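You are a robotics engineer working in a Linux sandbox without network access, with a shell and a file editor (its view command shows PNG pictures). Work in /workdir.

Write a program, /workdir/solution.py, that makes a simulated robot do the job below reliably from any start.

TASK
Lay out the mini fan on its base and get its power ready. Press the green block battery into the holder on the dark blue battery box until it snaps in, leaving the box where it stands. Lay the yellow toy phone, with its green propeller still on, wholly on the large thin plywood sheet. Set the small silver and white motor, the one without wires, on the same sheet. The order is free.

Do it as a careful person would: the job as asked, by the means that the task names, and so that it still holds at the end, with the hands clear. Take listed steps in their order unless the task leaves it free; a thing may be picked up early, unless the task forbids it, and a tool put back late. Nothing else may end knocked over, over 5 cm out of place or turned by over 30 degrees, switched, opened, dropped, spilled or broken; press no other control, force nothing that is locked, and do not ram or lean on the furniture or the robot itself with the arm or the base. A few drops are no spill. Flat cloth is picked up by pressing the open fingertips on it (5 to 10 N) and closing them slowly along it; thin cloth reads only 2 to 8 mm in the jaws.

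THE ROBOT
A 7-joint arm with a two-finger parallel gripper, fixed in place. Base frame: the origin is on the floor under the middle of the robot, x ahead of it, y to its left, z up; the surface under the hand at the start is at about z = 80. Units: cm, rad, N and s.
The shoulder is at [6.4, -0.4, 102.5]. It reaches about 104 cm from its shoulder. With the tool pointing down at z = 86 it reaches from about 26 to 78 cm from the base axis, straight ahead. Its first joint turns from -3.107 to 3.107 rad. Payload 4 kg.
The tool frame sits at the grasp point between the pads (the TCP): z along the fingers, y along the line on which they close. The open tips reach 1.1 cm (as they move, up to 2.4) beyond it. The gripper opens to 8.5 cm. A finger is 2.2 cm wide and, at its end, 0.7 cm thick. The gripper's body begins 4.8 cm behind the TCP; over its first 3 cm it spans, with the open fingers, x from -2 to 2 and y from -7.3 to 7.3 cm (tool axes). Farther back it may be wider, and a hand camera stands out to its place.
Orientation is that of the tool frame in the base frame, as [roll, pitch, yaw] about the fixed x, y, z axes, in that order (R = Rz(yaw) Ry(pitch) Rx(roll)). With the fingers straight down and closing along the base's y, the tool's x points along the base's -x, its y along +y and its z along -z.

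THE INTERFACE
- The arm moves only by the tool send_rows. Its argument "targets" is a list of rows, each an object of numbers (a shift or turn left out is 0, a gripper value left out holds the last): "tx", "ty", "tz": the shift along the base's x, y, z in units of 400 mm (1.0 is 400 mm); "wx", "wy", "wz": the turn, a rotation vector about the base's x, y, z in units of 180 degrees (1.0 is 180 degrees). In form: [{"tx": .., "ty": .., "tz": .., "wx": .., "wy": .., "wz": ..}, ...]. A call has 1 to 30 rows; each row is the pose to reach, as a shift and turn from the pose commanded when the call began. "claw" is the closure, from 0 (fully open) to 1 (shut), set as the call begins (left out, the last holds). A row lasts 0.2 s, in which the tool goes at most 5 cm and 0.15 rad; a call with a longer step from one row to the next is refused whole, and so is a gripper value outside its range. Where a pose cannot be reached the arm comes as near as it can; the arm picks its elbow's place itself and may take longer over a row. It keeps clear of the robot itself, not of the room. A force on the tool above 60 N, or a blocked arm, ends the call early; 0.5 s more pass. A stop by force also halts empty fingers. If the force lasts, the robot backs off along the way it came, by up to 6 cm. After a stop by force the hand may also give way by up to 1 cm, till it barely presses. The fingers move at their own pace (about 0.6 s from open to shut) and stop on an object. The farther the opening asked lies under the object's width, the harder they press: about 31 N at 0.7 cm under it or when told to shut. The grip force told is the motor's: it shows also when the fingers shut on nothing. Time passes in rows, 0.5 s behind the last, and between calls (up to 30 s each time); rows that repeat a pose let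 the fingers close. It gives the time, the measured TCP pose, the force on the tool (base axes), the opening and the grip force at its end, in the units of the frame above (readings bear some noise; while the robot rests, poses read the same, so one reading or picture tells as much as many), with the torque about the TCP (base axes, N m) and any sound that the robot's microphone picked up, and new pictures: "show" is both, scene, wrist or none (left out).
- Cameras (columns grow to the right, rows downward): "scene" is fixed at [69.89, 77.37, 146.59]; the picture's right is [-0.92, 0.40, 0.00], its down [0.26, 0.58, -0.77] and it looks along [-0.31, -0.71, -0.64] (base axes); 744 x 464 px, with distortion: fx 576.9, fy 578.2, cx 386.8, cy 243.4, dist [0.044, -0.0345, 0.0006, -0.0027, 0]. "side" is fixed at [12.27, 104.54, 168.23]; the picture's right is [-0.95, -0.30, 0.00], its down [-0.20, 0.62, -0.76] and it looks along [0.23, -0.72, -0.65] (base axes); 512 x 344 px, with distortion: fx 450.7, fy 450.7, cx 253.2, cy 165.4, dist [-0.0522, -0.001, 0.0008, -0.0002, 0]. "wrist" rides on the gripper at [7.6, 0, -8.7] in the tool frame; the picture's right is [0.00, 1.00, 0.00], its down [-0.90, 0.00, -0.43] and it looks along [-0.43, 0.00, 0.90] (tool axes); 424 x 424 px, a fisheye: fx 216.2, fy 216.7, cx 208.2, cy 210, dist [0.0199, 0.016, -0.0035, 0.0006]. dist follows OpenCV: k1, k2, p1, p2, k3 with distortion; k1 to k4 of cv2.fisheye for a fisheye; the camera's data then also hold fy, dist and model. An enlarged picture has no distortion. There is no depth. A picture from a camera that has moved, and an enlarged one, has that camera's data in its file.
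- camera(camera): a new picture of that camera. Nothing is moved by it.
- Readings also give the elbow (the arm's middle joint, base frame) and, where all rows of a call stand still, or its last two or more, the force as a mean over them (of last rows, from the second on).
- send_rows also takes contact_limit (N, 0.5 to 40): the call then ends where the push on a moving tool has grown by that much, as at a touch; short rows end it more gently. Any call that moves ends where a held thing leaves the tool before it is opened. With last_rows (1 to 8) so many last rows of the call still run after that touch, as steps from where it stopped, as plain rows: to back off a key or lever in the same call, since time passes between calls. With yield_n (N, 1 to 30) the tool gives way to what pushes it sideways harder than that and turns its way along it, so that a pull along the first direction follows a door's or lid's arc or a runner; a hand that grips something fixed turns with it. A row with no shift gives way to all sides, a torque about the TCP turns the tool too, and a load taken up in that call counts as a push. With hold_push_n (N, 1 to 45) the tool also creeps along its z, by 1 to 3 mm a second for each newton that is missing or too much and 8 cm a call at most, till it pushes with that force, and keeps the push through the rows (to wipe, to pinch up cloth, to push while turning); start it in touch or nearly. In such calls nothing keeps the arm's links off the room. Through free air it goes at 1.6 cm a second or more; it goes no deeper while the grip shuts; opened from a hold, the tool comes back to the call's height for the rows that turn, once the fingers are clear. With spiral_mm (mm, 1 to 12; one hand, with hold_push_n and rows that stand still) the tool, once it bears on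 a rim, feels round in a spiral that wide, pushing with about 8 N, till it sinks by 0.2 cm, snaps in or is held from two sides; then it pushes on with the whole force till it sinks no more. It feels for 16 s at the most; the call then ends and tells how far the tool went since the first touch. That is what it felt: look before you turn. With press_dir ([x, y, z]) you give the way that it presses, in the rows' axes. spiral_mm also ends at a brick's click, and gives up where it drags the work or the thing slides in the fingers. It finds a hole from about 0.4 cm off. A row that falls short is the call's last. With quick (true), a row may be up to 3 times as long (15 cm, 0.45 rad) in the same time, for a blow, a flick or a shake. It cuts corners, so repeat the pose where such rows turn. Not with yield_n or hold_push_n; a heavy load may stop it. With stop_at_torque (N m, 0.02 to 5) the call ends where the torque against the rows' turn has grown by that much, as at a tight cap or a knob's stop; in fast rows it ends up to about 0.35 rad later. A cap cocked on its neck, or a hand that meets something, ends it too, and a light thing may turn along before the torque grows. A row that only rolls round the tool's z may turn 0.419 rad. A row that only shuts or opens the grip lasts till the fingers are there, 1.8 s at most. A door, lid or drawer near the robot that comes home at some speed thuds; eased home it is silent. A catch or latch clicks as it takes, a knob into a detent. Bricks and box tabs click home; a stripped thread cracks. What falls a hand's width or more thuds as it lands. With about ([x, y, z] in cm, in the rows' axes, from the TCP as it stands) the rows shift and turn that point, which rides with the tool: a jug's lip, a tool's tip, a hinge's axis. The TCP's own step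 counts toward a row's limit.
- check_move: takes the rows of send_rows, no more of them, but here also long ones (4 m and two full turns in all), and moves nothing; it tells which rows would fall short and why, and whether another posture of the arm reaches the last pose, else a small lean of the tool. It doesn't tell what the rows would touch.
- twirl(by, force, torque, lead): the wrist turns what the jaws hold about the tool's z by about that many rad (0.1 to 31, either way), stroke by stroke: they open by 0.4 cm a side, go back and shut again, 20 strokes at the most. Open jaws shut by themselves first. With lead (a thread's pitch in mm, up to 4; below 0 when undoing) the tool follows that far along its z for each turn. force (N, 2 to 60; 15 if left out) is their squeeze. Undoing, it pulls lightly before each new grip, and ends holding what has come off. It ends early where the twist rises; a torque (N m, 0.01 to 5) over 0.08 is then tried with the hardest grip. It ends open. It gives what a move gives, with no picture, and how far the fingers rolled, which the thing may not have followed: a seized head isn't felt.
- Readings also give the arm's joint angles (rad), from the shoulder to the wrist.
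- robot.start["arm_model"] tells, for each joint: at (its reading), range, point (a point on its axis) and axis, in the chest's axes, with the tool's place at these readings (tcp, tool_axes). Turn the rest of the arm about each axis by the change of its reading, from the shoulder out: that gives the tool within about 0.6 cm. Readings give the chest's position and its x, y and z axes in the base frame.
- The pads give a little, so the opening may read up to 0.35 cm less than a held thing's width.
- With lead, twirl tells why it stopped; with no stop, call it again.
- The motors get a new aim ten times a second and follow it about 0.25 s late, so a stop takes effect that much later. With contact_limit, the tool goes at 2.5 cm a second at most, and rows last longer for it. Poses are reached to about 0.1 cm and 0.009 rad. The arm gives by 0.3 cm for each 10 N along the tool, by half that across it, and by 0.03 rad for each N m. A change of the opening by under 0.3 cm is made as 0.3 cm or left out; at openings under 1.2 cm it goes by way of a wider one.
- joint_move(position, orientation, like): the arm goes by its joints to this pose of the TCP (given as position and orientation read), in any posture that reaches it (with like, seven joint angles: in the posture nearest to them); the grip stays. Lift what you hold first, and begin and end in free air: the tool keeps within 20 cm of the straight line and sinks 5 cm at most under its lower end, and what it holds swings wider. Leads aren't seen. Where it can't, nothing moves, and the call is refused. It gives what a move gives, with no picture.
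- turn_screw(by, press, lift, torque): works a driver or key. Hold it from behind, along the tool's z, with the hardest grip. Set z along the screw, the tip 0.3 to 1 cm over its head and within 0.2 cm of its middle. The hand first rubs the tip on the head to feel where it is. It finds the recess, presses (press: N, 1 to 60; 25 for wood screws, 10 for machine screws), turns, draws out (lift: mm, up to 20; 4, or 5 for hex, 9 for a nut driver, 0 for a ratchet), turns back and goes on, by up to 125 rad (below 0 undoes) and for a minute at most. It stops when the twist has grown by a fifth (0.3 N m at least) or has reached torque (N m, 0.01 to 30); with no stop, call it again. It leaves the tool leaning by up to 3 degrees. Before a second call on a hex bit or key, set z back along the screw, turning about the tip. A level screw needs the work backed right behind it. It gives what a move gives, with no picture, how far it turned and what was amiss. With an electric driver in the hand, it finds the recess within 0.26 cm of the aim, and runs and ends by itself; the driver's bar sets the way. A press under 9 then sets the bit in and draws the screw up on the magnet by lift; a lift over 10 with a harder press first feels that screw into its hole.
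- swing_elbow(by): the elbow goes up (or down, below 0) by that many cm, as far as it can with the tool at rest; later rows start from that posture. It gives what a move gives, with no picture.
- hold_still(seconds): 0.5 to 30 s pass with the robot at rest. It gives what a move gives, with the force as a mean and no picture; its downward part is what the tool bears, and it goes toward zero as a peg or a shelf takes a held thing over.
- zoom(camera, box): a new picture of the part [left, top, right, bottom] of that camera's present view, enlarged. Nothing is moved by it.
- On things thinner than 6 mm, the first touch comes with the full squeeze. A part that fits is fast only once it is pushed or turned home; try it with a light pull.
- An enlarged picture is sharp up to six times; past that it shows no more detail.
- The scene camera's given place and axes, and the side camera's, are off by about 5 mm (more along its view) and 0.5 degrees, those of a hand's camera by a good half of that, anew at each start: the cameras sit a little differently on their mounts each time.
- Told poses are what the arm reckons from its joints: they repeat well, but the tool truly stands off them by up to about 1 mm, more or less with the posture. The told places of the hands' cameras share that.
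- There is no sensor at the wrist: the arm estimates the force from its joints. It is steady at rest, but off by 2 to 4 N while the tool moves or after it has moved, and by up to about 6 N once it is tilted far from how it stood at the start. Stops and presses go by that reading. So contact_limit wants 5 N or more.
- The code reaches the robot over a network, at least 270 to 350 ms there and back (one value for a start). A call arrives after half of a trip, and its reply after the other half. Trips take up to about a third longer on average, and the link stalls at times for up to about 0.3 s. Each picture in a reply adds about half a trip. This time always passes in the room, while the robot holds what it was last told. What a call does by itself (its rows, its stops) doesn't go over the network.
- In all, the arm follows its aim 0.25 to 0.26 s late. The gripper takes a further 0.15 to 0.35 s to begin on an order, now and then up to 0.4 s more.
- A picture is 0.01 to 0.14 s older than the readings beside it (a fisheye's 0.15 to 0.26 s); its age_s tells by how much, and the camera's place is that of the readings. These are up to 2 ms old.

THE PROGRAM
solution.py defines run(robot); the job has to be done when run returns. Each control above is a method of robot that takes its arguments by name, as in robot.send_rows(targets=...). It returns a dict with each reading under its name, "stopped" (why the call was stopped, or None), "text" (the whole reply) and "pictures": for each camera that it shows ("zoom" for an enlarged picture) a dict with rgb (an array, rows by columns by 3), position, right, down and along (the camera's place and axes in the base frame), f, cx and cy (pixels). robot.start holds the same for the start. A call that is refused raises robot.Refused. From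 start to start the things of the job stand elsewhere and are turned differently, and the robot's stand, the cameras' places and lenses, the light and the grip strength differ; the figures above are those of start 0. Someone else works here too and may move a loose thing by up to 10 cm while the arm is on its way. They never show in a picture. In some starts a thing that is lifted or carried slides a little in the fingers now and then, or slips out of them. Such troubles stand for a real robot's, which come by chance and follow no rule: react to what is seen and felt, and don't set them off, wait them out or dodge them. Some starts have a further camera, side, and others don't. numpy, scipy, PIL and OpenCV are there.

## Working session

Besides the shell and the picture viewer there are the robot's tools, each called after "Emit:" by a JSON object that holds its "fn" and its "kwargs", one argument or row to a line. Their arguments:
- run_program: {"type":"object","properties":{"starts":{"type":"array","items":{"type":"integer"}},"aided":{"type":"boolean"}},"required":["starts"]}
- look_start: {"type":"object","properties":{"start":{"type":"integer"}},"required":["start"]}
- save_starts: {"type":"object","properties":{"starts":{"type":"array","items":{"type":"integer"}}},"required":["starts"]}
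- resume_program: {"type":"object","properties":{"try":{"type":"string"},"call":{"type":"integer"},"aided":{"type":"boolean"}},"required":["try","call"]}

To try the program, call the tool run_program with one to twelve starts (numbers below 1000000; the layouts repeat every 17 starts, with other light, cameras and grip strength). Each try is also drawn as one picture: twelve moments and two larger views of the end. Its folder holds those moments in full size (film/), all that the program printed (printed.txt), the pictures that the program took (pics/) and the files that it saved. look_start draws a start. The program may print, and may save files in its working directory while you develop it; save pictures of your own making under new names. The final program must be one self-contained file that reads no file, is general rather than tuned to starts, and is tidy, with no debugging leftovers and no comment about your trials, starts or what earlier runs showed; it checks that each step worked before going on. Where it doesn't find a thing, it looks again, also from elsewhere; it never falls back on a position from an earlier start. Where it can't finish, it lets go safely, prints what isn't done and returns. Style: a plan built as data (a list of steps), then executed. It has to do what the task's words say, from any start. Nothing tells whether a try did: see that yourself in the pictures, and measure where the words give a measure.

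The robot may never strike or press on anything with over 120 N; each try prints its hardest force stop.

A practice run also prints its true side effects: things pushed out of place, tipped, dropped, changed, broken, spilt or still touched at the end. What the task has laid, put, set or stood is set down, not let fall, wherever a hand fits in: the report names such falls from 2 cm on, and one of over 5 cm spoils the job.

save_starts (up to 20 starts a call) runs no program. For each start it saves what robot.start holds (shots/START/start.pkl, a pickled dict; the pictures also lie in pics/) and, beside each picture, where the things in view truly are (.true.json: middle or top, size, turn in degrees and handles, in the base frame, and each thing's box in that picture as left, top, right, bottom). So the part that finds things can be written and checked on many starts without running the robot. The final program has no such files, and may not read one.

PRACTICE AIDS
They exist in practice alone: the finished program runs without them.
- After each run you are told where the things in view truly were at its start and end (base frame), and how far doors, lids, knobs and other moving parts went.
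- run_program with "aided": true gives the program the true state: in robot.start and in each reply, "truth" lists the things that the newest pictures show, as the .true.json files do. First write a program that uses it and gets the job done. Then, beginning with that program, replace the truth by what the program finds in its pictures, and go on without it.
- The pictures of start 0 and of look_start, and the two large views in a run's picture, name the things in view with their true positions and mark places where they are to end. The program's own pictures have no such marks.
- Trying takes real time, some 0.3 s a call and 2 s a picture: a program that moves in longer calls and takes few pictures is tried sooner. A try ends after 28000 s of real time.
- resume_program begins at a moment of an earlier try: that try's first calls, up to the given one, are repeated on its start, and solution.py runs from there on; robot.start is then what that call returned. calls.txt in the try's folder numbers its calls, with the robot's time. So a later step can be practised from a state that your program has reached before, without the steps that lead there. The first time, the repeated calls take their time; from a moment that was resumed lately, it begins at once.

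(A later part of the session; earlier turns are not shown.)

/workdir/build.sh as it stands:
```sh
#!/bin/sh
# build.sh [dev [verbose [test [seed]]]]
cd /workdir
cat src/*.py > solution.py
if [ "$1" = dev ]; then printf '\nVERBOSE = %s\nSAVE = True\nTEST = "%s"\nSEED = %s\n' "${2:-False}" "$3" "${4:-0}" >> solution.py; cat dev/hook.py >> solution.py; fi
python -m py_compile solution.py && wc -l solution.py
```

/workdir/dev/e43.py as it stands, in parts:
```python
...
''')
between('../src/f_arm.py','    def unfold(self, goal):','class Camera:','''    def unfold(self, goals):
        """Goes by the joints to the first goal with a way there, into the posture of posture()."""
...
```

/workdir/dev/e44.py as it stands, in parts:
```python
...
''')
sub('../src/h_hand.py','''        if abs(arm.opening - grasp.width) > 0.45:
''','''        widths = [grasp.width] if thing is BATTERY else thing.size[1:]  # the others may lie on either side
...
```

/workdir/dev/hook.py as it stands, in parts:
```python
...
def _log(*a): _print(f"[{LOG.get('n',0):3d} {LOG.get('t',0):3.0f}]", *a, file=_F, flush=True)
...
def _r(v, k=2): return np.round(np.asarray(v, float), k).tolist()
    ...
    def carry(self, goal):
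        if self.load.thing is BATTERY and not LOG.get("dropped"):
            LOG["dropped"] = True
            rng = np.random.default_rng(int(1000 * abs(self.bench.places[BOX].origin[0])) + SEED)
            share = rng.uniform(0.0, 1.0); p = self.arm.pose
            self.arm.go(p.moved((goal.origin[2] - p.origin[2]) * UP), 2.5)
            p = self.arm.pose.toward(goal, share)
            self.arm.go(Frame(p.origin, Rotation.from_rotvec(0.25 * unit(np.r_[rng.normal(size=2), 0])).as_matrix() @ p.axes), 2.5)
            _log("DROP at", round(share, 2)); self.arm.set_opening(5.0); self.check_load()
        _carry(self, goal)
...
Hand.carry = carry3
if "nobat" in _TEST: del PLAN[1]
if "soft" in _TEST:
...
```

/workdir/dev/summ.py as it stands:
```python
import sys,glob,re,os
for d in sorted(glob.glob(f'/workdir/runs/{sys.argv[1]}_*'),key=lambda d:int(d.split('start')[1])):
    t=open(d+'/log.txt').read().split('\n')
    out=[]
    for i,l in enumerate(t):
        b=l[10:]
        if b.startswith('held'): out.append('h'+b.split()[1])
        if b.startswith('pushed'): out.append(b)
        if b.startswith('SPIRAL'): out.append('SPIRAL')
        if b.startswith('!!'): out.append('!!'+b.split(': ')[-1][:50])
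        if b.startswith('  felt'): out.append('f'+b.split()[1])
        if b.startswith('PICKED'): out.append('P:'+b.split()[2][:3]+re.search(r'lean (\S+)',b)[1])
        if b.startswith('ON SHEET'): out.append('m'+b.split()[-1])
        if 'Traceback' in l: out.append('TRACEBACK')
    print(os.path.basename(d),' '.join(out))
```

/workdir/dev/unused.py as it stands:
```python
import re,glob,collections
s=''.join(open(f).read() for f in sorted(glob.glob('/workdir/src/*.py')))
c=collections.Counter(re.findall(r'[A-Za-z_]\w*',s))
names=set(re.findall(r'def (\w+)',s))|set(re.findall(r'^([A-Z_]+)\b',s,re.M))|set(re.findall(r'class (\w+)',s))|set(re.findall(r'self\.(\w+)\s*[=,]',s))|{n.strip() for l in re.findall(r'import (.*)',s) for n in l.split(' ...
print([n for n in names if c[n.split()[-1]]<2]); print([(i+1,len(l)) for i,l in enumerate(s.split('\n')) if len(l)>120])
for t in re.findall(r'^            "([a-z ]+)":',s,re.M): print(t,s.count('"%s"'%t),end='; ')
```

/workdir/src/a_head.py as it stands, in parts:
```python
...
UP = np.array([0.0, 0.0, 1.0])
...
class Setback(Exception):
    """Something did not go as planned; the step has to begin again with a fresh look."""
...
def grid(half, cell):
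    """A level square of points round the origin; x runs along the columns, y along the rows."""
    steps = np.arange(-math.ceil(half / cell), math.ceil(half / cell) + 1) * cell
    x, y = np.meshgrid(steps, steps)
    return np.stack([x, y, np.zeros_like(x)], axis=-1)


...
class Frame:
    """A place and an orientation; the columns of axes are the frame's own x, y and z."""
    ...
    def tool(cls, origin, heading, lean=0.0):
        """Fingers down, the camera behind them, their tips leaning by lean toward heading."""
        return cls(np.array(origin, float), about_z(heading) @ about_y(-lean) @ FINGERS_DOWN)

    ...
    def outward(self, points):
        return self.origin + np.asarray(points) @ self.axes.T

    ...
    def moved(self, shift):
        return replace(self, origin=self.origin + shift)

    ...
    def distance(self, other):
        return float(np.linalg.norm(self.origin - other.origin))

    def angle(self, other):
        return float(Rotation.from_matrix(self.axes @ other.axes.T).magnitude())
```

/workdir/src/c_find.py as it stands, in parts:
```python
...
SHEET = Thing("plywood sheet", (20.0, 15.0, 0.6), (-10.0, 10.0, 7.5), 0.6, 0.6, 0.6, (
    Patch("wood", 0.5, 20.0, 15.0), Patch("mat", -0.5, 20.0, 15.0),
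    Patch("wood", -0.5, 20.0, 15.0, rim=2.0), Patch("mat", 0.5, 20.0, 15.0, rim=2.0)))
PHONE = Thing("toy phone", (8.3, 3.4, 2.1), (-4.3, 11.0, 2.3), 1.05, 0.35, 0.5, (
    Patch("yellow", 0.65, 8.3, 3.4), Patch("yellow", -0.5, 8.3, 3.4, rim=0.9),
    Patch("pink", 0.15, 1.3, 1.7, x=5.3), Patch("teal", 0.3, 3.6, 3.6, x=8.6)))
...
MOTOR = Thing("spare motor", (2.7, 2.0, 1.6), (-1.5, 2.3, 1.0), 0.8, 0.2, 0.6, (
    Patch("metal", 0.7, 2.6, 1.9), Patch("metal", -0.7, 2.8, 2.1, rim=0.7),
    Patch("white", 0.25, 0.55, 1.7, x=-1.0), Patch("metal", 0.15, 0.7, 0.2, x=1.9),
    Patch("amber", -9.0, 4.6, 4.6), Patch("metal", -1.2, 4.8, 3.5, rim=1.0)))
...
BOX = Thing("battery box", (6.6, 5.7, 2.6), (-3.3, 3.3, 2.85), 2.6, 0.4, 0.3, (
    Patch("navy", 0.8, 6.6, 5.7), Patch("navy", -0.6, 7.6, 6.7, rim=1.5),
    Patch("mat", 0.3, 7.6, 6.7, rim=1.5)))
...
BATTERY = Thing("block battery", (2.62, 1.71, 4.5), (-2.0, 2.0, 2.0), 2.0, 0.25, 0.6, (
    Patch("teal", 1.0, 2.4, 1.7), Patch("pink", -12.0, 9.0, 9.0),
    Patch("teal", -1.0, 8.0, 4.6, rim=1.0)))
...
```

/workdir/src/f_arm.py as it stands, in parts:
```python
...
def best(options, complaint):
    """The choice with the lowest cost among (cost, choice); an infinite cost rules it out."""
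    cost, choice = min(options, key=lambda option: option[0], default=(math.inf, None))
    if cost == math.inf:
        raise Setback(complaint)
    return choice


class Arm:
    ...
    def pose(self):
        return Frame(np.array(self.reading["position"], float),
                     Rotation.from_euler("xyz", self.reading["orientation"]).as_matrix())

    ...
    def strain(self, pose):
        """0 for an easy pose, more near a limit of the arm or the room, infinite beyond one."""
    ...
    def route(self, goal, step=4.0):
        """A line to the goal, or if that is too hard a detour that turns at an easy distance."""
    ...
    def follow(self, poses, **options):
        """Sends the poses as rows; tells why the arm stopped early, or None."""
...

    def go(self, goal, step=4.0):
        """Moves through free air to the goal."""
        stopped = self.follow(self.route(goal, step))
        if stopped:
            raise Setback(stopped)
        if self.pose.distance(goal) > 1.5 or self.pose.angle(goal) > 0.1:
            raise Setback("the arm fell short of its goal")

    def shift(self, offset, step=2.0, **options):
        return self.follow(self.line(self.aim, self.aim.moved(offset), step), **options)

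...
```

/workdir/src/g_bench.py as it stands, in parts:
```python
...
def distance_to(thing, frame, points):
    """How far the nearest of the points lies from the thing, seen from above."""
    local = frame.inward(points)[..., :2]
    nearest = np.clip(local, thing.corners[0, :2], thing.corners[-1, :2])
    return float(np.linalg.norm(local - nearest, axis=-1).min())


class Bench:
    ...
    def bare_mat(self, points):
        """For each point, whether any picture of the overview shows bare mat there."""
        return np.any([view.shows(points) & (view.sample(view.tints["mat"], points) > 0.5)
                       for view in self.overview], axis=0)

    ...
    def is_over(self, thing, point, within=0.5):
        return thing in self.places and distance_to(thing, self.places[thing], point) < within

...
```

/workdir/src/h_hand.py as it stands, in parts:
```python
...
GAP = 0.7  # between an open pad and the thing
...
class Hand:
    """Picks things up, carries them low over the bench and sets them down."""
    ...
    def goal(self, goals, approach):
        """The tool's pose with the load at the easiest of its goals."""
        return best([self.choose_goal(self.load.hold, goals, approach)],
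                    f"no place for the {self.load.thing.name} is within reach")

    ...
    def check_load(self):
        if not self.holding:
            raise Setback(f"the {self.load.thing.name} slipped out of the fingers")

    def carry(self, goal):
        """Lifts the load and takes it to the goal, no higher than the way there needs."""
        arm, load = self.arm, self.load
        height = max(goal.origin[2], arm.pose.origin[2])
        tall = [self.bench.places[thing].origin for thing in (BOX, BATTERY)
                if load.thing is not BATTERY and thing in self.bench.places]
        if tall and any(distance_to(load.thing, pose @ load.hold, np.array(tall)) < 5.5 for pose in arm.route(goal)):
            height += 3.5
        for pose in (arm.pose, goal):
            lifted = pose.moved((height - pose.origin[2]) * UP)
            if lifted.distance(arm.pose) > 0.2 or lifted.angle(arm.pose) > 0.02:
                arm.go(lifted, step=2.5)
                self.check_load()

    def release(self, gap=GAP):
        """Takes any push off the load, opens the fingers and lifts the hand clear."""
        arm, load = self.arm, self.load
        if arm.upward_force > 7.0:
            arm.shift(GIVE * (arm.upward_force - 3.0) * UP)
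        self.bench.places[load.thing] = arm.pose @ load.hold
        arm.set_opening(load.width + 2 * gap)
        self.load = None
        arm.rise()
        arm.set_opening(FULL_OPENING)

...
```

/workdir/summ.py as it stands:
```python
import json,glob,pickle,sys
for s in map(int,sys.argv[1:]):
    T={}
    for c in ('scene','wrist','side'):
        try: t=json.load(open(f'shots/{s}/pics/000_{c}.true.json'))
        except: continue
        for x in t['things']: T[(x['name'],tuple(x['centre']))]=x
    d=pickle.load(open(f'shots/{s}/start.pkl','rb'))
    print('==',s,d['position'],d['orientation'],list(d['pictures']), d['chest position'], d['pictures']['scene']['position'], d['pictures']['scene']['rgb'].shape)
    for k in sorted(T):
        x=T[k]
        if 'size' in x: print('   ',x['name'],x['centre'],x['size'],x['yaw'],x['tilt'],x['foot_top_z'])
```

```bash
cd /workdir && cp -r src dev/src_ctx4 && cat dev/ed.py && python - <<'E'
import sys; sys.path.insert(0,'dev')
import re
p='src/f_arm.py'; s=open(p).read()
old=s[s.index('    def go(self, goal, step=4.0):'):s.index('    def shift(self, offset')]
new='''    def trace(self, poses):
        """Moves through free air along the poses."""
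        stopped = self.follow(poses)
        if stopped:
            raise Setback(stopped)
        if self.pose.distance(poses[-1]) > 1.5 or self.pose.angle(poses[-1]) > 0.1:
            raise Setback("the arm fell short of its goal")

    def go(self, goal, step=4.0):
        self.trace(self.route(goal, step))

'''
open(p,'w').write(s.replace(old,new))

p='src/h_hand.py'; s=open(p).read()
old=s[s.index('    def carry(self, goal):'):s.index('    def release(self, gap=GAP):')]
new='''    def overhang(self, tool):
        """The share of the ground round the load, with the tool at this pose, that other things take."""
        bench, spot = self.bench, tool.outward(self.load.hold.origin)
        if bench.is_over(SHEET, spot):
            return float(any(bench.is_over(other, spot, 3.0) for other in {PHONE, MOTOR} - {self.load.thing}))
        return float(np.mean(~bench.bare_mat(np.r_[spot[:2], self.arm.table] + grid(3.0, 1.0))))

    def way(self, goal):
        """The poses toward the goal, bowed aside if the load then passes over fewer things."""
        arm = self.arm
        straight = arm.route(goal, step=2.5)
        swell = np.outer(np.sin(np.linspace(0.0, math.pi, len(straight) + 1)[1:]),
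                         np.cross(UP, goal.origin - arm.pose.origin))
        options = []
        for bow in (0.0, -0.15, 0.15, -0.3, 0.3):
            poses = [pose.moved(bow * aside) for pose, aside in zip(straight, swell)]
            costs = [self.overhang(pose) + 0.1 * min(arm.strain(pose), 1000.0) for pose in poses]
            options.append((np.mean(costs) + 0.1 * abs(bow), poses))
        return best(options, "there is no way to carry the load")

    def lift(self, height):
        if height > 0.2:
            self.arm.go(self.arm.pose.moved(height * UP), step=2.5)
            self.check_load()

    def carry(self, goal):
        """Lifts the load and takes it over the goal, no higher than the way there needs."""
        arm, load = self.arm, self.load
        climb = goal.origin[2] - arm.pose.origin[2]
        self.lift(climb)
        way = self.way(goal.moved(max(-climb, 0.0) * UP))
        tall = [self.bench.places[thing].origin for thing in (BOX, BATTERY)
                if load.thing is not BATTERY and thing in self.bench.places]
        if tall and any(distance_to(load.thing, pose @ load.hold, np.array(tall)) < 5.5 for pose in way):
            self.lift(3.5)
            way = [pose.moved(3.5 * UP) for pose in way]
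        arm.trace(way)
        self.check_load()

'''
open(p,'w').write(s.replace(old,new))

p='dev/hook.py'; s=open(p).read()
s=s.replace('''if "nobat" in _TEST''','''_way = Hand.way
def way(self, goal):
    t0 = time.process_time(); w = _way(self, goal); t1 = time.process_time(); st = self.arm.route(goal, 2.5)
    _log("WAY", self.load.thing.name, "rows", len(w), "bow", round(max(a.distance(b) for a, b in zip(w, st)), 1), "over", round(np.mean([self.overhang(p) for p in st]), 2), "->", round(np.mean([self.overhang(p) for p in w]), 2), "mid", _r(w[len(w) // 2].origin, 1), "cpu", round(t1 - t0, 2))
    return w
Hand.way = way
if "nobat" in _TEST''')
# forced battery drop now along the real way
a=s.index('            share = rng.uniform(0.0, 1.0); p = self.arm.pose'); b=s.index('            self.arm.go(Frame(p.origin, Rotation.from_rotvec(0.25')
s=s[:a]+'''            share = rng.uniform(0.3, 0.9); p = self.arm.pose
            self.arm.go(p.moved((goal.origin[2] - p.origin[2]) * UP), 2.5)
            w = self.way(goal); self.arm.trace(w[:max(1, int(share * len(w)))]); p = self.arm.pose
'''+s[b:]
open(p,'w').write(s)
E
./build.sh dev False "" 0 && python dev/unused.py
```

```text
def sub(p,a,b):
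    s=open(p).read(); assert a in s,(p,a); open(p,'w').write(s.replace(a,b))
def between(p,a,b,new):
    s=open(p).read(); i=s.index(a); j=s.index(b,i) if b else len(s); open(p,'w').write(s[:i]+new+s[j:])
1505 solution.py
['__matmul__']
[]
mat 8; teal 10; teal or glint 2; amber 2; yellow 6; pink 4; wood 5; metal 7; steel 2; white 4; navy 3; 
```

Emit:
{"fn": "run_program", "kwargs": {
  "starts": [2101,2102,2103,2104,2105,2106,2107,2108,2109]
}}

```text
start 2101: the program ran to its end; ended at 214 s after 106 calls; force stops 0; side effects: none; picture: runs/021_start2101/film.png
truly, at the start (base frame, cm): battery box middle [84.7, -8.0, 81.3], turned -176.0 degrees; toy phone bottle middle [61.8, 24.7, 81.0], turned 87.0 degrees; plywood sheet middle [45.5, 50.5, 80.3], turned 27.0 degrees; spare motor middle [47.0, 15.8, 80.8], turned -90.0 degrees; rechargeable block battery middle [49.0, 3.0, 82.4], turned -90.0 degrees; ringed propeller middle [61.9, 16.6, 81.6], turned -90.0 degrees; stalked bottle cap middle [62.1, 18.6, 81.0], turned 89.0 degrees; wired motor middle [62.5, 2.7, 80.8], turned 90.0 degrees; white motor lead middle [61.4, -0.3, 80.9]; notched wooden stick middle [69.8, 24.9, 80.9], turned -90.0 degrees; blue motor lead middle [63.3, -0.6, 80.9]
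truly, at the end (base frame, cm): battery box middle [84.8, -8.0, 81.3], turned -175.0 degrees; toy phone bottle middle [50.0, 49.6, 81.6], turned -76.0 degrees; plywood sheet middle [45.5, 50.5, 80.3], turned 27.0 degrees; spare motor middle [43.9, 53.8, 81.4], turned 25.0 degrees; notched wooden stick middle [69.8, 24.9, 80.9], turned -90.0 degrees; ringed propeller middle [42.7, 46.1, 82.2], turned -154.0 degrees; stalked bottle cap middle [44.5, 46.8, 81.6], turned 24.0 degrees; wired motor middle [62.5, 2.7, 80.8], turned 90.0 degrees; bottle top middle [92.2, 24.3, 113.5], turned -90.0 degrees; bottle top middle [92.2, 20.3, 113.5], turned -90.0 degrees; white motor lead middle [61.4, -0.3, 80.9]; ringed propeller middle [92.7, 22.3, 105.4], turned -90.0 degrees; white spare motor shaft middle [44.8, 52.1, 81.3], turned to -0.0 degrees (shut 0.0, open 360.0); blue motor lead middle [63.3, -0.6, 80.9]; push-on toy wheel middle [92.2, 13.6, 105.5], turned -90.0 degrees; push-on toy wheel middle [92.2, 9.6, 105.5], turned -90.0 degrees
truly, parts that move: battery box switch slides from 0 (shut) to 8 (open) mm: -0 at the start, -0 to -0 on the way, 0 at the end; bottom right parts cabinet drawer slides from 0 (shut) to 125 (open) mm: 0 at the start, 0 to 0 on the way, 0 at the end; red push-in terminal turns from 0 (shut) to 90 (open) degrees: 0 at the start, 0 to 0 on the way, 0 at the end; black push-in terminal turns from 0 (shut) to 90 (open) degrees: 0 at the start, 0 to 0 on the way, 0 at the end; white spare motor shaft turns from 0 (shut) to 360 (open) degrees: -0 at the start, -0 to -0 on the way, -0 at the end; glue gun trigger slides from 0 (shut) to 12 (open) mm: -0 at the start, -0 to -0 on the way, -0 at the end; pinwheel pin turns from 0 (shut) to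 360 (open) degrees: 0 at the start, 0 to 0.4 on the way, 0.4 at the end

start 2102: the program ran to its end; ended at 246 s after 116 calls; force stops 0; side effects: none; picture: runs/021_start2102/film.png
truly, at the start (base frame, cm): battery box middle [70.0, 0.1, 81.3], turned 10.0 degrees; toy phone bottle middle [61.8, 29.7, 81.0], turned 87.0 degrees; plywood sheet middle [45.2, 49.1, 80.3], turned -42.0 degrees; spare motor middle [47.0, 20.8, 80.8], turned -90.0 degrees; rechargeable block battery middle [49.0, 8.0, 82.4], turned -90.0 degrees; ringed propeller middle [61.9, 21.6, 81.6], turned -90.0 degrees; stalked bottle cap middle [62.1, 23.6, 81.0], turned 89.0 degrees; wired motor middle [62.5, 7.7, 80.8], turned 90.0 degrees; white motor lead middle [61.4, 4.7, 80.9]; blue motor lead middle [63.3, 4.4, 80.9]; notched wooden stick middle [69.8, 29.9, 80.9], turned -90.0 degrees; battery box switch middle [70.2, -1.2, 83.0], slid to -0.0 (shut 0.0, open 0.8)
truly, at the end (base frame, cm): battery box middle [70.0, 0.1, 81.3], turned 9.0 degrees; toy phone bottle middle [41.6, 48.6, 81.6], turned 161.0 degrees; plywood sheet middle [45.2, 49.1, 80.3], turned -42.0 degrees; spare motor middle [51.6, 48.3, 81.4], turned -31.0 degrees; ringed propeller middle [47.5, 43.1, 82.2], turned -44.0 degrees; notched wooden stick middle [69.8, 29.9, 80.9], turned -90.0 degrees; stalked bottle cap middle [46.1, 44.6, 81.6], turned 136.0 degrees; wired motor middle [62.5, 7.7, 80.8], turned 90.0 degrees; white spare motor shaft middle [52.1, 46.5, 81.3], turned to 0.0 degrees (shut 0.0, open 360.0); white motor lead middle [61.4, 4.7, 80.9]; blue motor lead middle [63.3, 4.4, 80.9]; bottle top middle [92.2, 29.3, 113.5], turned -90.0 degrees; rechargeable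 block battery middle [69.9, 1.2, 83.8], turned -171.0 degrees; push-on toy wheel middle [92.2, 18.6, 105.5], turned -90.0 degrees; push-on toy wheel middle [92.2, 14.6, 105.5], turned -90.0 degrees; battery box switch middle [70.2, -1.2, 83.0], slid to -0.0 (shut 0.0, open 0.8)
truly, parts that move: battery box switch slides from 0 (shut) to 8 (open) mm: -0 at the start, -0.1 to -0 on the way, -0 at the end; black push-in terminal turns from 0 (shut) to 90 (open) degrees: -0 at the start, -0 to -0 on the way, 0 at the end; red push-in terminal turns from 0 (shut) to 90 (open) degrees: 0 at the start, 0 to 0 on the way, 0 at the end; middle second parts cabinet drawer slides from 0 (shut) to 125 (open) mm: 0 at the start, 0 to 0 on the way, 0 at the end; glue gun trigger slides from 0 (shut) to 12 (open) mm: -0 at the start, -0 to -0 on the way, -0 at the end; bottom second parts cabinet drawer slides from 0 (shut) to 125 (open) mm: 0 at the start, 0 to 0 on the way, 0 at the end; bottom left parts cabinet drawer slides from 0 (shut) to 125 (open) mm: 0 at the start, 0 to 0 on the way, 0 at the end; pinwheel pin turns from 0 (shut) to 360 (open) degrees: 0 at the start, -0.1 to 0 on the way, -0.1 at the end

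start 2103: the program ran to its end; ended at 193 s after 101 calls; force stops 0; side effects: none; picture: runs/021_start2103/film.png
truly, at the start (base frame, cm): battery box middle [65.5, -0.2, 81.3], turned -163.0 degrees; toy phone bottle middle [56.8, 29.7, 81.0], turned 87.0 degrees; plywood sheet middle [41.3, 35.5, 80.3], turned -38.0 degrees; spare motor middle [42.0, 20.8, 80.8], turned -90.0 degrees
truly, at the end (base frame, cm): battery box middle [65.5, -0.1, 81.3], turned -162.0 degrees; toy phone bottle middle [41.2, 39.3, 81.6], turned 0.0 degrees; plywood sheet middle [41.3, 35.5, 80.3], turned -38.0 degrees; spare motor middle [35.3, 35.4, 81.4], turned -169.0 degrees; ringed propeller middle [47.5, 34.2, 82.2], turned -39.0 degrees; stalked bottle cap middle [46.0, 35.6, 81.6], turned 140.0 degrees; notched wooden stick middle [64.8, 29.9, 80.9], turned -90.0 degrees; bottle top middle [87.2, 25.3, 113.5], turned -90.0 degrees; white spare motor shaft middle [36.8, 34.2, 81.3], turned to -0.0 degrees (shut 0.0, open 360.0); bottle top middle [87.2, 29.3, 113.5], turned -90.0 degrees; wired motor middle [57.5, 7.7, 80.8], turned 90.0 degrees; ringed propeller middle [87.7, 27.3, 105.4], turned -90.0 degrees; push-on toy wheel middle [87.2, 18.6, 105.5], turned -90.0 degrees; push-on toy wheel middle [87.2, 14.6, 105.5], turned -90.0 degrees; blue motor lead middle [58.3, 4.4, 80.9]; small push-on pulley middle [86.9, 8.1, 105.5], turned -90.0 degrees
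truly, parts that move: battery box switch slides from 0 (shut) to 8 (open) mm: -0 at the start, -0 to -0 on the way, 0 at the end; red push-in terminal turns from 0 (shut) to 90 (open) degrees: 0 at the start, 0 to 0 on the way, 0 at the end; black push-in terminal turns from 0 (shut) to 90 (open) degrees: -0 at the start, -0 to -0 on the way, 0 at the end; middle second parts cabinet drawer slides from 0 (shut) to 125 (open) mm: 0 at the start, 0 to 0 on the way, 0 at the end; white spare motor shaft turns from 0 (shut) to 360 (open) degrees: -0 at the start, -0 to -0 on the way, -0 at the end; pinwheel pin turns from 0 (shut) to 360 (open) degrees: 0 at the start, 0 to 0.2 on the way, 0.2 at the end

start 2104: the program ran to its end; ended at 215 s after 104 calls; force stops 0; side effects: none; picture: runs/021_start2104/film.png
truly, at the start (base frame, cm): battery box middle [70.0, 7.7, 81.3], turned 178.0 degrees; toy phone bottle middle [56.8, 29.7, 81.0], turned 87.0 degrees; plywood sheet middle [34.5, 56.6, 80.3], turned -68.0 degrees; spare motor middle [42.0, 20.8, 80.8], turned -90.0 degrees; rechargeable block battery middle [44.0, 8.0, 82.4], turned -90.0 degrees; wired motor middle [57.5, 7.7, 80.8], turned 90.0 degrees; ringed propeller middle [56.9, 21.7, 81.6], turned -90.0 degrees; stalked bottle cap middle [57.1, 23.6, 81.0], turned 89.0 degrees; sawn pine block middle [60.0, -8.5, 81.0], turned 5.0 degrees; wood offcut middle [53.0, -14.0, 80.5], turned -75.0 degrees; red push-in terminal middle [69.2, 10.9, 80.9], turned to 0.0 degrees (shut 0.0, open 90.0); black push-in terminal middle [71.0, 10.8, 80.9], turned to -0.0 degrees (shut 0.0, open 90.0); push-on toy wheel middle [87.1, 14.7, 105.5], turned -90.0 degrees; aa battery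 middle [88.7, 5.8, 113.6], turned 0.0 degrees; aa battery middle [88.7, 3.3, 113.6], turned 0.0 degrees; notched wooden stick middle [64.8, 29.9, 80.9], turned -90.0 degrees
truly, at the end (base frame, cm): battery box middle [70.1, 7.7, 81.3], turned 179.0 degrees; toy phone bottle middle [31.0, 58.0, 81.6], turned 142.0 degrees; plywood sheet middle [34.5, 56.6, 80.3], turned -68.0 degrees; spare motor middle [40.0, 53.3, 81.4], turned -43.0 degrees; notched wooden stick middle [64.8, 29.9, 80.9], turned -90.0 degrees; bottle top middle [87.1, 25.4, 113.5], turned -90.0 degrees; bottle top middle [87.1, 29.4, 113.5], turned -90.0 degrees; wired motor middle [57.5, 7.7, 80.8], turned 90.0 degrees; ringed propeller middle [87.6, 27.4, 105.4], turned -90.0 degrees; push-on toy wheel middle [87.1, 18.7, 105.5], turned -90.0 degrees; push-on toy wheel middle [87.1, 14.7, 105.5], turned -90.0 degrees; rechargeable block battery middle [70.0, 6.6, 83.8], turned 178.0 degrees; red push-in terminal middle [69.2, 10.9, 80.9], turned to 0.0 degrees (shut 0.0, open 90.0); black push-in terminal middle [71.0, 10.9, 80.9], turned to 0.0 degrees (shut 0.0, open 90.0); bottle top middle [91.1, 25.4, 113.5], turned -90.0 degrees; small push-on pulley middle [86.8, 8.2, 105.5], turned -90.0 degrees
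truly, parts that move: red push-in terminal turns from 0 (shut) to 90 (open) degrees: 0 at the start, 0 to 0 on the way, 0 at the end; black push-in terminal turns from 0 (shut) to 90 (open) degrees: -0 at the start, -0 to -0 on the way, 0 at the end; battery box switch slides from 0 (shut) to 8 (open) mm: -0 at the start, -0 to -0 on the way, 0 at the end; pinwheel pin turns from 0 (shut) to 360 (open) degrees: 0 at the start, 0 to 0.6 on the way, 0.6 at the end; white spare motor shaft turns from 0 (shut) to 360 (open) degrees: -0 at the start, -0 to -0 on the way, -0 at the end; glue gun trigger slides from 0 (shut) to 12 (open) mm: -0 at the start, -0 to -0 on the way, -0 at the end; middle second parts cabinet drawer slides from 0 (shut) to 125 (open) mm: 0 at the start, 0 to 0 on the way, 0 at the end

start 2105: the program ran to its end; ended at 203 s after 104 calls; force stops 0; side effects: none; picture: runs/021_start2105/film.png
truly, at the start (base frame, cm): battery box middle [66.1, 0.1, 81.3], turned -177.0 degrees; toy phone bottle middle [56.8, 24.7, 81.0], turned 87.0 degrees; plywood sheet middle [32.2, 30.2, 80.3], turned -33.0 degrees; spare motor middle [42.0, 15.8, 80.8], turned -90.0 degrees; rechargeable block battery middle [44.0, 3.0, 82.4], turned -90.0 degrees; wired motor middle [57.5, 2.7, 80.8], turned 90.0 degrees; battery box switch middle [66.1, 1.4, 83.0], slid to -0.0 (shut 0.0, open 0.8); ringed propeller middle [56.9, 16.6, 81.6], turned -90.0 degrees; red push-in terminal middle [65.1, 3.2, 80.9], turned to -0.0 degrees (shut 0.0, open 90.0); sawn pine block middle [60.0, -13.5, 81.0], turned 5.0 degrees; wood offcut middle [53.0, -19.0, 80.5], turned -75.0 degrees; black push-in terminal middle [66.9, 3.3, 80.9],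 turned to 0.0 degrees (shut 0.0, open 90.0); stalked bottle cap middle [57.1, 18.6, 81.0], turned 89.0 degrees; small push-on pulley middle [86.9, 3.1, 105.5], turned -90.0 degrees; medium push-on pulley middle [87.1, -1.1, 105.5], turned -90.0 degrees; wood offcut middle [51.5, -28.0, 80.5], turned -35.0 degrees
truly, at the end (base frame, cm): battery box middle [66.2, 0.1, 81.3], turned -177.0 degrees; toy phone bottle middle [31.7, 33.7, 81.6], turned -104.0 degrees; plywood sheet middle [32.2, 30.2, 80.3], turned -33.0 degrees; spare motor middle [30.4, 26.9, 81.4], turned 75.0 degrees; ringed propeller middle [38.4, 29.1, 82.2], turned -35.0 degrees; notched wooden stick middle [64.8, 24.9, 80.9], turned -90.0 degrees; stalked bottle cap middle [36.8, 30.4, 81.6], turned 149.0 degrees; bottle top middle [87.2, 24.3, 113.5], turned -90.0 degrees; bottle top middle [87.2, 20.3, 113.5], turned -90.0 degrees; ringed propeller middle [87.7, 22.3, 105.4], turned -90.0 degrees; white spare motor shaft middle [32.0, 25.8, 81.3], turned to -0.0 degrees (shut 0.0, open 360.0); push-on toy wheel middle [87.2, 13.6, 105.5], turned -90.0 degrees; wired motor middle [57.5, 2.7, 80.8], turned 90.0 degrees; push-on toy wheel middle [87.2, 9.6, 105.5], turned -90.0 degrees; bottle top middle [91.2, 24.3, 113.5], turned -90.0 degrees; bottle top middle [91.2, 20.3, 113.5], turned -90.0 degrees
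truly, parts that move: battery box switch slides from 0 (shut) to 8 (open) mm: -0 at the start, -0 to -0 on the way, -0 at the end; red push-in terminal turns from 0 (shut) to 90 (open) degrees: -0 at the start, -0 to -0 on the way, 0 at the end; black push-in terminal turns from 0 (shut) to 90 (open) degrees: 0 at the start, 0 to 0 on the way, 0 at the end; wired motor shaft turns from 0 (shut) to 360 (open) degrees: 0 at the start, 0 to 0 on the way, 0 at the end; pinwheel pin turns from 0 (shut) to 360 (open) degrees: 0 at the start, -0.5 to 0.1 on the way, -0.5 at the end; white spare motor shaft turns from 0 (shut) to 360 (open) degrees: -0 at the start, -0 to -0 on the way, -0 at the end

start 2106: the program ran to its end; ended at 220 s after 118 calls; force stops 0; side effects: none; picture: runs/021_start2106/film.png
truly, at the start (base frame, cm): battery box middle [70.9, 0.5, 81.3], turned 105.0 degrees; toy phone bottle middle [61.8, 29.7, 81.0], turned 87.0 degrees; plywood sheet middle [35.0, 21.1, 80.3], turned -86.0 degrees; spare motor middle [47.0, 20.8, 80.8], turned -90.0 degrees; rechargeable block battery middle [49.0, 8.0, 82.4], turned -90.0 degrees; white motor lead middle [61.4, 4.7, 80.9]; wired motor middle [62.5, 7.7, 80.8], turned 90.0 degrees; blue motor lead middle [63.3, 4.4, 80.9]; ringed propeller middle [61.9, 21.6, 81.6], turned -90.0 degrees; wood offcut middle [58.0, -14.0, 80.5], turned -75.0 degrees; sawn pine block middle [65.0, -8.5, 81.0], turned 5.0 degrees; stalked bottle cap middle [62.1, 23.6, 81.0], turned 89.0 degrees; battery box switch middle [72.2, 0.8, 83.0], slid to -0.0 (shut 0.0, open 0.8); red push-in terminal middle [73.7, 2.2, 80.9], turned to 0.0 degrees (shut 0.0, open 90.0); black push-in terminal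 middle [74.2, 0.4, 80.9], turned to 0.0 degrees (shut 0.0, open 90.0); wood offcut middle [56.5, -23.0, 80.5], turned -35.0 degrees
truly, at the end (base frame, cm): battery box middle [70.9, 0.5, 81.3], turned 105.0 degrees; toy phone bottle middle [37.6, 24.5, 81.6], turned -153.0 degrees; plywood sheet middle [35.0, 21.1, 80.3], turned -86.0 degrees; spare motor middle [31.7, 15.7, 81.4], turned 26.0 degrees; stalked bottle cap middle [38.1, 18.5, 81.6], turned 99.0 degrees; ringed propeller middle [38.0, 16.5, 82.2], turned -87.0 degrees; notched wooden stick middle [69.8, 29.9, 80.9], turned -90.0 degrees; wired motor middle [62.5, 7.7, 80.8], turned 90.0 degrees; white motor lead middle [61.4, 4.7, 80.9]; white spare motor shaft middle [31.8, 13.8, 81.3], turned to -0.0 degrees (shut 0.0, open 360.0); blue motor lead middle [63.3, 4.4, 80.9]; bottle top middle [92.2, 25.3, 113.5], turned -90.0 degrees; bottle top middle [92.2, 29.3, 113.5], turned -90.0 degrees; push-on toy wheel middle [92.2, 18.6, 105.5], turned -90.0 degrees; ringed propeller middle [92.7, 27.3, 105.4], turned -90.0 degrees; rechargeable block battery middle [69.8, 0.2, 83.8], turned -75.0 degrees
truly, parts that move: battery box switch slides from 0 (shut) to 8 (open) mm: -0 at the start, -0 to -0 on the way, 0 at the end; red push-in terminal turns from 0 (shut) to 90 (open) degrees: 0 at the start, 0 to 0 on the way, 0 at the end; black push-in terminal turns from 0 (shut) to 90 (open) degrees: 0 at the start, 0 to 0 on the way, 0 at the end; wired motor shaft turns from 0 (shut) to 360 (open) degrees: 0 at the start, 0 to 0 on the way, 0 at the end; white spare motor shaft turns from 0 (shut) to 360 (open) degrees: -0 at the start, -0 to -0 on the way, -0 at the end; pinwheel pin turns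 from 0 (shut) to 360 (open) degrees: 0 at the start, 0 to 0.4 on the way, 0.4 at the end
Setback in 'press the battery into the holder until it snaps in': stopped in row 2: the held thing left the tool; the commanded pose is now the measured one

start 2107: the program ran to its end; ended at 210 s after 103 calls; force stops 0; side effects: none; picture: runs/021_start2107/film.png
truly, at the start (base frame, cm): battery box middle [62.9, 1.3, 81.3], turned 55.0 degrees; toy phone bottle middle [51.8, 24.7, 81.0], turned 87.0 degrees; plywood sheet middle [22.9, 41.5, 80.3], turned -90.0 degrees; spare motor middle [37.0, 15.8, 80.8], turned -90.0 degrees; stalked bottle cap middle [52.1, 18.6, 81.0], turned 89.0 degrees; ringed propeller middle [51.9, 16.6, 81.6], turned -90.0 degrees; notched wooden stick middle [59.8, 24.9, 80.9], turned -90.0 degrees; rechargeable block battery middle [39.0, 3.0, 82.4], turned -90.0 degrees; bottle top middle [82.2, 24.3, 113.5], turned -90.0 degrees; wired motor middle [52.5, 2.7, 80.8], turned 90.0 degrees; bottle top middle [82.2, 20.3, 113.5], turned -90.0 degrees; ringed propeller middle [82.7, 22.3, 105.4], turned -90.0 degrees; push-on toy wheel middle [82.2, 13.6, 105.5], turned -90.0 degrees; blue motor lead middle [53.3, -0.6, 80.9]; push-on toy wheel middle [82.2, 9.6, 105.5], turned -90.0 degrees; battery box switch middle [64.0, 0.6, 83.0], slid to -0.0 (shut 0.0, open 0.8)
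truly, at the end (base frame, cm): battery box middle [63.0, 1.4, 81.3], turned 54.0 degrees; toy phone bottle middle [20.1, 39.2, 81.6], turned -88.0 degrees; plywood sheet middle [22.9, 41.5, 80.3], turned -90.0 degrees; spare motor middle [26.8, 36.4, 81.4], turned -141.0 degrees; bottle top middle [82.2, 24.3, 113.5], turned -90.0 degrees; bottle top middle [82.2, 20.3, 113.5], turned -90.0 degrees; ringed propeller middle [82.7, 22.3, 105.4], turned -90.0 degrees; notched wooden stick middle [59.8, 24.9, 80.9], turned -90.0 degrees; push-on toy wheel middle [82.2, 13.6, 105.5], turned -90.0 degrees; push-on toy wheel middle [82.2, 9.6, 105.5], turned -90.0 degrees; bottle top middle [86.2, 20.3, 113.5], turned -90.0 degrees; middle second parts cabinet drawer middle [86.5, 22.3, 114.7], slid to 0.0 (shut 0.0, open 12.5); bottom second parts cabinet drawer middle [86.5, 22.3, 107.0], slid to 0.0 (shut 0.0, open 12.5); lolly stick middle [86.7, 30.0, 113.0], turned 0.0 degrees; lolly stick middle [86.7, 31.5, 113.0], turned 0.0 degrees; wooden dowel middle [86.2, 22.5, 120.9], turned 1.0 degrees
truly, parts that move: battery box switch slides from 0 (shut) to 8 (open) mm: -0 at the start, -0 to -0 on the way, 0 at the end; black push-in terminal turns from 0 (shut) to 90 (open) degrees: 0 at the start, 0 to 0 on the way, 0 at the end; middle right parts cabinet drawer slides from 0 (shut) to 125 (open) mm: 0 at the start, 0 to 0 on the way, 0 at the end; middle second parts cabinet drawer slides from 0 (shut) to 125 (open) mm: 0 at the start, 0 to 0 on the way, 0 at the end; bottom second parts cabinet drawer slides from 0 (shut) to 125 (open) mm: 0 at the start, 0 to 0 on the way, 0 at the end; red push-in terminal turns from 0 (shut) to 90 (open) degrees: -0 at the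 start, -0 to -0 on the way, 0 at the end; white spare motor shaft turns from 0 (shut) to 360 (open) degrees: -0 at the start, -0 to -0 on the way, -0 at the end; pinwheel pin turns from 0 (shut) to 360 (open) degrees: 0 at the start, 0 to 4.7 on the way, 4.7 at the end

start 2108: the program ran to its end; ended at 192 s after 103 calls; force stops 0; side effects: none; picture: runs/021_start2108/film.png
truly, at the start (base frame, cm): battery box middle [65.3, 6.8, 81.3], turned -160.0 degrees; toy phone bottle middle [56.8, 29.7, 81.0], turned 87.0 degrees; plywood sheet middle [42.2, 36.3, 80.3], turned -111.0 degrees; spare motor middle [42.0, 20.8, 80.8], turned -90.0 degrees; rechargeable block battery middle [44.0, 8.0, 82.4], turned -90.0 degrees; wood offcut middle [53.0, -14.0, 80.5], turned -75.0 degrees; sawn pine block middle [60.0, -8.5, 81.0], turned 5.0 degrees; blue motor lead middle [58.3, 4.4, 80.9]; wood offcut middle [51.5, -23.0, 80.5], turned -35.0 degrees; wired motor middle [57.5, 7.7, 80.8], turned 90.0 degrees; battery box switch middle [64.9, 8.0, 83.0], slid to -0.0 (shut 0.0, open 0.8); wood offcut middle [62.5, -22.0, 80.4], turned 5.0 degrees; red push-in terminal middle [63.4, 9.4, 80.9], turned to 0.0 degrees (shut 0.0, open 90.0); black push-in terminal middle [65.1, 10.0, 80.9], turned to -0.0 degrees (shut 0.0, open 90.0); sanding block middle [56.0, -33.0, 81.5], turned -10.0 degrees; rechargeable block battery middle [72.3, -9.5, 80.8], turned -78.0 degrees
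truly, at the end (base frame, cm): battery box middle [65.4, 6.8, 81.3], turned -160.0 degrees; toy phone bottle middle [38.7, 35.2, 81.6], turned 102.0 degrees; plywood sheet middle [42.2, 36.3, 80.3], turned -111.0 degrees; spare motor middle [43.9, 30.1, 81.4], turned -90.0 degrees; white spare motor shaft middle [43.3, 28.4, 81.3], turned to -0.0 degrees (shut 0.0, open 360.0); notched wooden stick middle [64.8, 29.9, 80.9], turned -90.0 degrees; bottle top middle [87.1, 25.4, 113.5], turned -90.0 degrees; bottle top middle [87.1, 29.4, 113.5], turned -90.0 degrees; stalked bottle cap middle [40.9, 40.9, 81.6], turned -114.0 degrees; battery box switch middle [64.9, 8.0, 83.0], slid to 0.0 (shut 0.0, open 0.8); ringed propeller middle [41.8, 42.7, 82.2], turned 67.0 degrees; wired motor middle [57.5, 7.7, 80.8], turned 90.0 degrees; ringed propeller middle [87.6, 27.4, 105.4], turned -90.0 degrees; push-on toy wheel middle [87.1, 18.7, 105.5], turned -90.0 degrees; red push-in terminal middle [63.4, 9.5, 80.9], turned to 0.0 degrees (shut 0.0, open 90.0); rechargeable block battery middle [65.8, 5.8, 83.8], turned -159.0 degrees
truly, parts that move: battery box switch slides from 0 (shut) to 8 (open) mm: -0 at the start, -0 to -0 on the way, 0 at the end; red push-in terminal turns from 0 (shut) to 90 (open) degrees: 0 at the start, 0 to 0 on the way, 0 at the end; black push-in terminal turns from 0 (shut) to 90 (open) degrees: -0 at the start, -0 to -0 on the way, 0 at the end; wired motor shaft turns from 0 (shut) to 360 (open) degrees: 0 at the start, 0 to 0 on the way, 0 at the end; white spare motor shaft turns from 0 (shut) to 360 (open) degrees: -0 at the start, -0 to -0 on the way, -0 at the end; pinwheel pin turns from 0 (shut) to 360 (open) degrees: 0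 at the start, 0 to 0.2 on the way, 0.2 at the end

start 2109: the program ran to its end; ended at 209 s after 103 calls; force stops 0; side effects: none; picture: runs/021_start2109/film.png
truly, at the start (base frame, cm): battery box middle [69.6, 1.3, 81.3], turned 147.0 degrees; toy phone bottle middle [51.8, 29.7, 81.0], turned 87.0 degrees; plywood sheet middle [31.1, 52.1, 80.3], turned -140.0 degrees; spare motor middle [37.0, 20.8, 80.8], turned -90.0 degrees; stalked bottle cap middle [52.1, 23.6, 81.0], turned 89.0 degrees; ringed propeller middle [51.9, 21.7, 81.6], turned -90.0 degrees; rechargeable block battery middle [39.0, 8.0, 82.4], turned -90.0 degrees; notched wooden stick middle [59.8, 29.9, 80.9], turned -90.0 degrees
truly, at the end (base frame, cm): battery box middle [69.7, 1.3, 81.3], turned 148.0 degrees; toy phone bottle middle [27.7, 52.9, 81.6], turned -174.0 degrees; plywood sheet middle [31.1, 52.1, 80.3], turned -140.0 degrees; spare motor middle [37.4, 52.4, 81.4], turned -22.0 degrees; bottle top middle [82.1, 29.4, 113.5], turned -90.0 degrees; ringed propeller middle [82.6, 27.4, 105.4], turned -90.0 degrees; push-on toy wheel middle [82.1, 18.7, 105.5], turned -90.0 degrees; push-on toy wheel middle [82.1, 14.7, 105.5], turned -90.0 degrees; notched wooden stick middle [59.8, 29.9, 80.9], turned -90.0 degrees; bottle top middle [86.1, 29.4, 113.5], turned -90.0 degrees; steel axle middle [85.6, 16.9, 113.0], turned -92.0 degrees; middle second parts cabinet drawer middle [86.5, 27.4, 114.7], slid to 0.0 (shut 0.0, open 12.5); small push-on pulley middle [81.8, 8.2, 105.5], turned -90.0 degrees; bottom second parts cabinet drawer middle [86.5, 27.4, 107.0], slid to 0.0 (shut 0.0, open 12.5); steel axle middle [85.6, 14.9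, 113.0], turned 92.0 degrees; middle third parts cabinet drawer middle [86.5, 16.7, 114.7], slid to 0.0 (shut 0.0, open 12.5)
truly, parts that move: battery box switch slides from 0 (shut) to 8 (open) mm: -0 at the start, -0 to -0 on the way, -0 at the end; middle right parts cabinet drawer slides from 0 (shut) to 125 (open) mm: 0 at the start, 0 to 0 on the way, 0 at the end; middle second parts cabinet drawer slides from 0 (shut) to 125 (open) mm: 0 at the start, 0 to 0 on the way, 0 at the end; bottom second parts cabinet drawer slides from 0 (shut) to 125 (open) mm: 0 at the start, 0 to 0 on the way, 0 at the end; middle third parts cabinet drawer slides from 0 (shut) to 125 (open) mm: 0 at the start, 0 to 0 on the way, 0 at the end; bottom third parts cabinet drawer slides from 0 (shut) to 125 (open) mm: 0 at the start, 0 to 0 on the way, 0 at the end; top second parts cabinet drawer slides from 0 (shut) to 125 (open) mm: 0 at the start, 0 to 0 on the way, 0 at the end; red push-in terminal turns from 0 (shut) to 90 (open) degrees: -0 at the start, -0 to -0 on the way, 0 at the end
```

```bash
cd /workdir && python dev/summ.py 021 && grep -h "WAY\|HIGH" runs/021_*/log.txt | cut -c1-130
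```

```text
021_start2101 f-0.06 P:bat-0.52 h0.99 h0.97 f1.11 f0.81 f0.57 pushed True -0.21 f0.29 f0.0 P:pho0.0 f1.36 f1.36 m1.44 f-0.03 P:mot0.0 f0.84 m2.28 m1.51 m2.25
021_start2102 f0.03 P:bat-0.0 h0.99 h0.98 f1.1 f0.63 pushed True 0.13 f0.63 f-0.02 P:pho0.0 f0.93 m2.16 f0.01 P:mot0.0 f0.9 m2.17 m1.98 m2.22
021_start2103 f0.03 P:bat0.0 h0.98 h0.98 f1.01 f0.77 pushed True -0.01 f0.49 f-0.05 P:pho0.0 f0.89 m2.15 f-0.06 P:mot-0.0 f0.89 m2.74 m2.12 m2.77
021_start2104 f-0.07 P:bat0.0 h0.99 h0.98 f1.16 f1.06 f0.86 pushed True 0.08 f0.58 f0.03 P:pho-0.0 f1.98 f1.98 m2.07 f-0.02 P:mot-0.0 f0.92 m2.55 m2.09 m2.53
021_start2105 f-0.02 P:bat-0.0 h0.98 h0.99 f0.67 f0.84 f0.77 pushed True -0.37 f0.13 f-0.01 P:pho0.0 f0.89 m2.03 f-0.03 P:mot0.0 f0.9 m2.75 m2.06 m2.74
021_start2106 f-0.01 P:bat-0.0 h0.98 !!the held thing left the tool; the commanded pose i f-0.01 P:bat0.0 h0.99 h0.99 f1.01 f0.7 pushed True -0.08 f0.42 f0.03 P:pho0.0 f0.93 m1.95 f0.02 P:mot-0.0 f0.89 m2.56 m1.94 m2.59
021_start2107 f0.0 P:bat-0.01 h0.98 h0.98 f0.85 f0.75 pushed True -0.03 f0.47 f-0.03 P:pho-0.0 f1.12 m2.12 f-0.02 P:mot0.01 f0.86 m2.65 m2.05 m2.63
021_start2108 f-0.01 P:bat0.0 h0.99 h0.98 f1.46 f1.09 f0.88 pushed True 0.1 f0.61 f0.02 P:pho-0.0 f0.84 m1.99 f-0.04 P:mot0.01 f0.9 m2.49 m2.06 m2.51
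021_start2109 f-0.01 P:bat-0.0 h0.99 h0.99 f1.2 f1.04 f0.78 pushed True -0.0 f0.5 f0.04 P:pho-0.0 f0.88 m1.89 f0.03 P:mot-0.0 f0.93 m2.62 m1.78 m2.62
[ 33  74] WAY block battery rows 14 bow 0.0 over 0.05 -> 0.05 mid [67.1, -3.8, 89.7] cpu 0.04
[ 60 129] WAY toy phone rows 12 bow 8.5 over 0.08 -> 0.03 mid [47.1, 34.8, 86.3] cpu 0.03
[ 85 174] WAY spare motor rows 16 bow 11.4 over 0.33 -> 0.21 mid [34.0, 36.2, 86.3] cpu 0.03
[ 33  74] WAY block battery rows 11 bow 6.1 over 0.08 -> 0.04 mid [61.1, 12.1, 89.7] cpu 0.03
[ 57 123] WAY toy phone rows 12 bow 4.2 over 0.09 -> 0.06 mid [47.3, 37.7, 86.3] cpu 0.03
[ 95 206] WAY spare motor rows 12 bow 8.4 over 0.36 -> 0.03 mid [57.7, 35.6, 86.4] cpu 0.03
[ 33  71] WAY block battery rows 10 bow 0.0 over 0.13 -> 0.13 mid [56.5, 4.5, 89.7] cpu 0.03
[ 57 120] WAY toy phone rows 8 bow 2.8 over 0.12 -> 0.07 mid [48.4, 37.8, 86.4] cpu 0.02
[ 81 160] WAY spare motor rows 7 bow 2.4 over 0.07 -> 0.04 mid [40.2, 30.3, 86.3] cpu 0.01
[ 33  72] WAY block battery rows 12 bow 3.9 over 0.14 -> 0.09 mid [58.9, 13.0, 89.6] cpu 0.05
[ 58 125] WAY toy phone rows 16 bow 0.0 over 0.05 -> 0.05 mid [42.4, 45.4, 86.4] cpu 0.03
[ 83 174] WAY spare motor rows 14 bow 0.0 over 0.02 -> 0.02 mid [40.9, 39.3, 86.4] cpu 0.03
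[ 33  74] WAY block battery rows 11 bow 6.5 over 0.15 -> 0.08 mid [56.1, 9.2, 89.6] cpu 0.04
[ 60 125] WAY toy phone rows 11 bow 7.7 over 0.07 -> 0.04 mid [40.8, 21.5, 86.4] cpu 0.02
[ 84 169] WAY spare motor rows 8 bow 0.0 over 0.04 -> 0.04 mid [34.6, 22.8, 86.4] cpu 0.02
[ 49  96] WAY block battery rows 8 bow 0.0 over 0.04 -> 0.04 mid [59.9, 2.5, 89.6] cpu 0.02
[ 73 142] WAY toy phone rows 10 bow 0.0 over 0.06 -> 0.06 mid [47.3, 25.8, 86.4] cpu 0.02
[ 97 183] WAY spare motor rows 7 bow 4.8 over 0.74 -> 0.65 mid [39.7, 13.4, 86.4] cpu 0.01
[ 33  75] WAY block battery rows 9 bow 6.0 over 0.07 -> 0.03 mid [49.9, 9.5, 89.6] cpu 0.03
[ 57 124] WAY toy phone rows 23 bow 0.0 over 0.05 -> 0.05 mid [35.2, 32.2, 86.3] cpu 0.05
[ 82 171] WAY spare motor rows 10 bow 0.0 over 0.03 -> 0.03 mid [30.8, 28.1, 86.3] cpu 0.03
[ 33  60] WAY block battery rows 9 bow 6.1 over 0.16 -> 0.1 mid [55.0, 14.6, 89.8] cpu 0.02
[ 58 109] WAY toy phone rows 20 bow 0.0 over 0.1 -> 0.1 mid [46.9, 32.7, 86.6] cpu 0.03
[ 82 153] WAY spare motor rows 4 bow 0.0 over 0.05 -> 0.05 mid [43.4, 27.7, 86.5] cpu 0.01
[ 33  70] WAY block battery rows 16 bow 9.7 over 0.13 -> 0.07 mid [58.3, 14.8, 89.6] cpu 0.04
[ 58 122] WAY toy phone rows 17 bow 0.0 over 0.05 -> 0.05 mid [39.6, 41.8, 86.4] cpu 0.03
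[ 82 169] WAY spare motor rows 13 bow 0.0 over 0.02 -> 0.02 mid [37.2, 37.8, 86.4] cpu 0.03
```

```bash
cd /workdir && ./build.sh dev False "drop only" 5
```

```text
1505 solution.py
```

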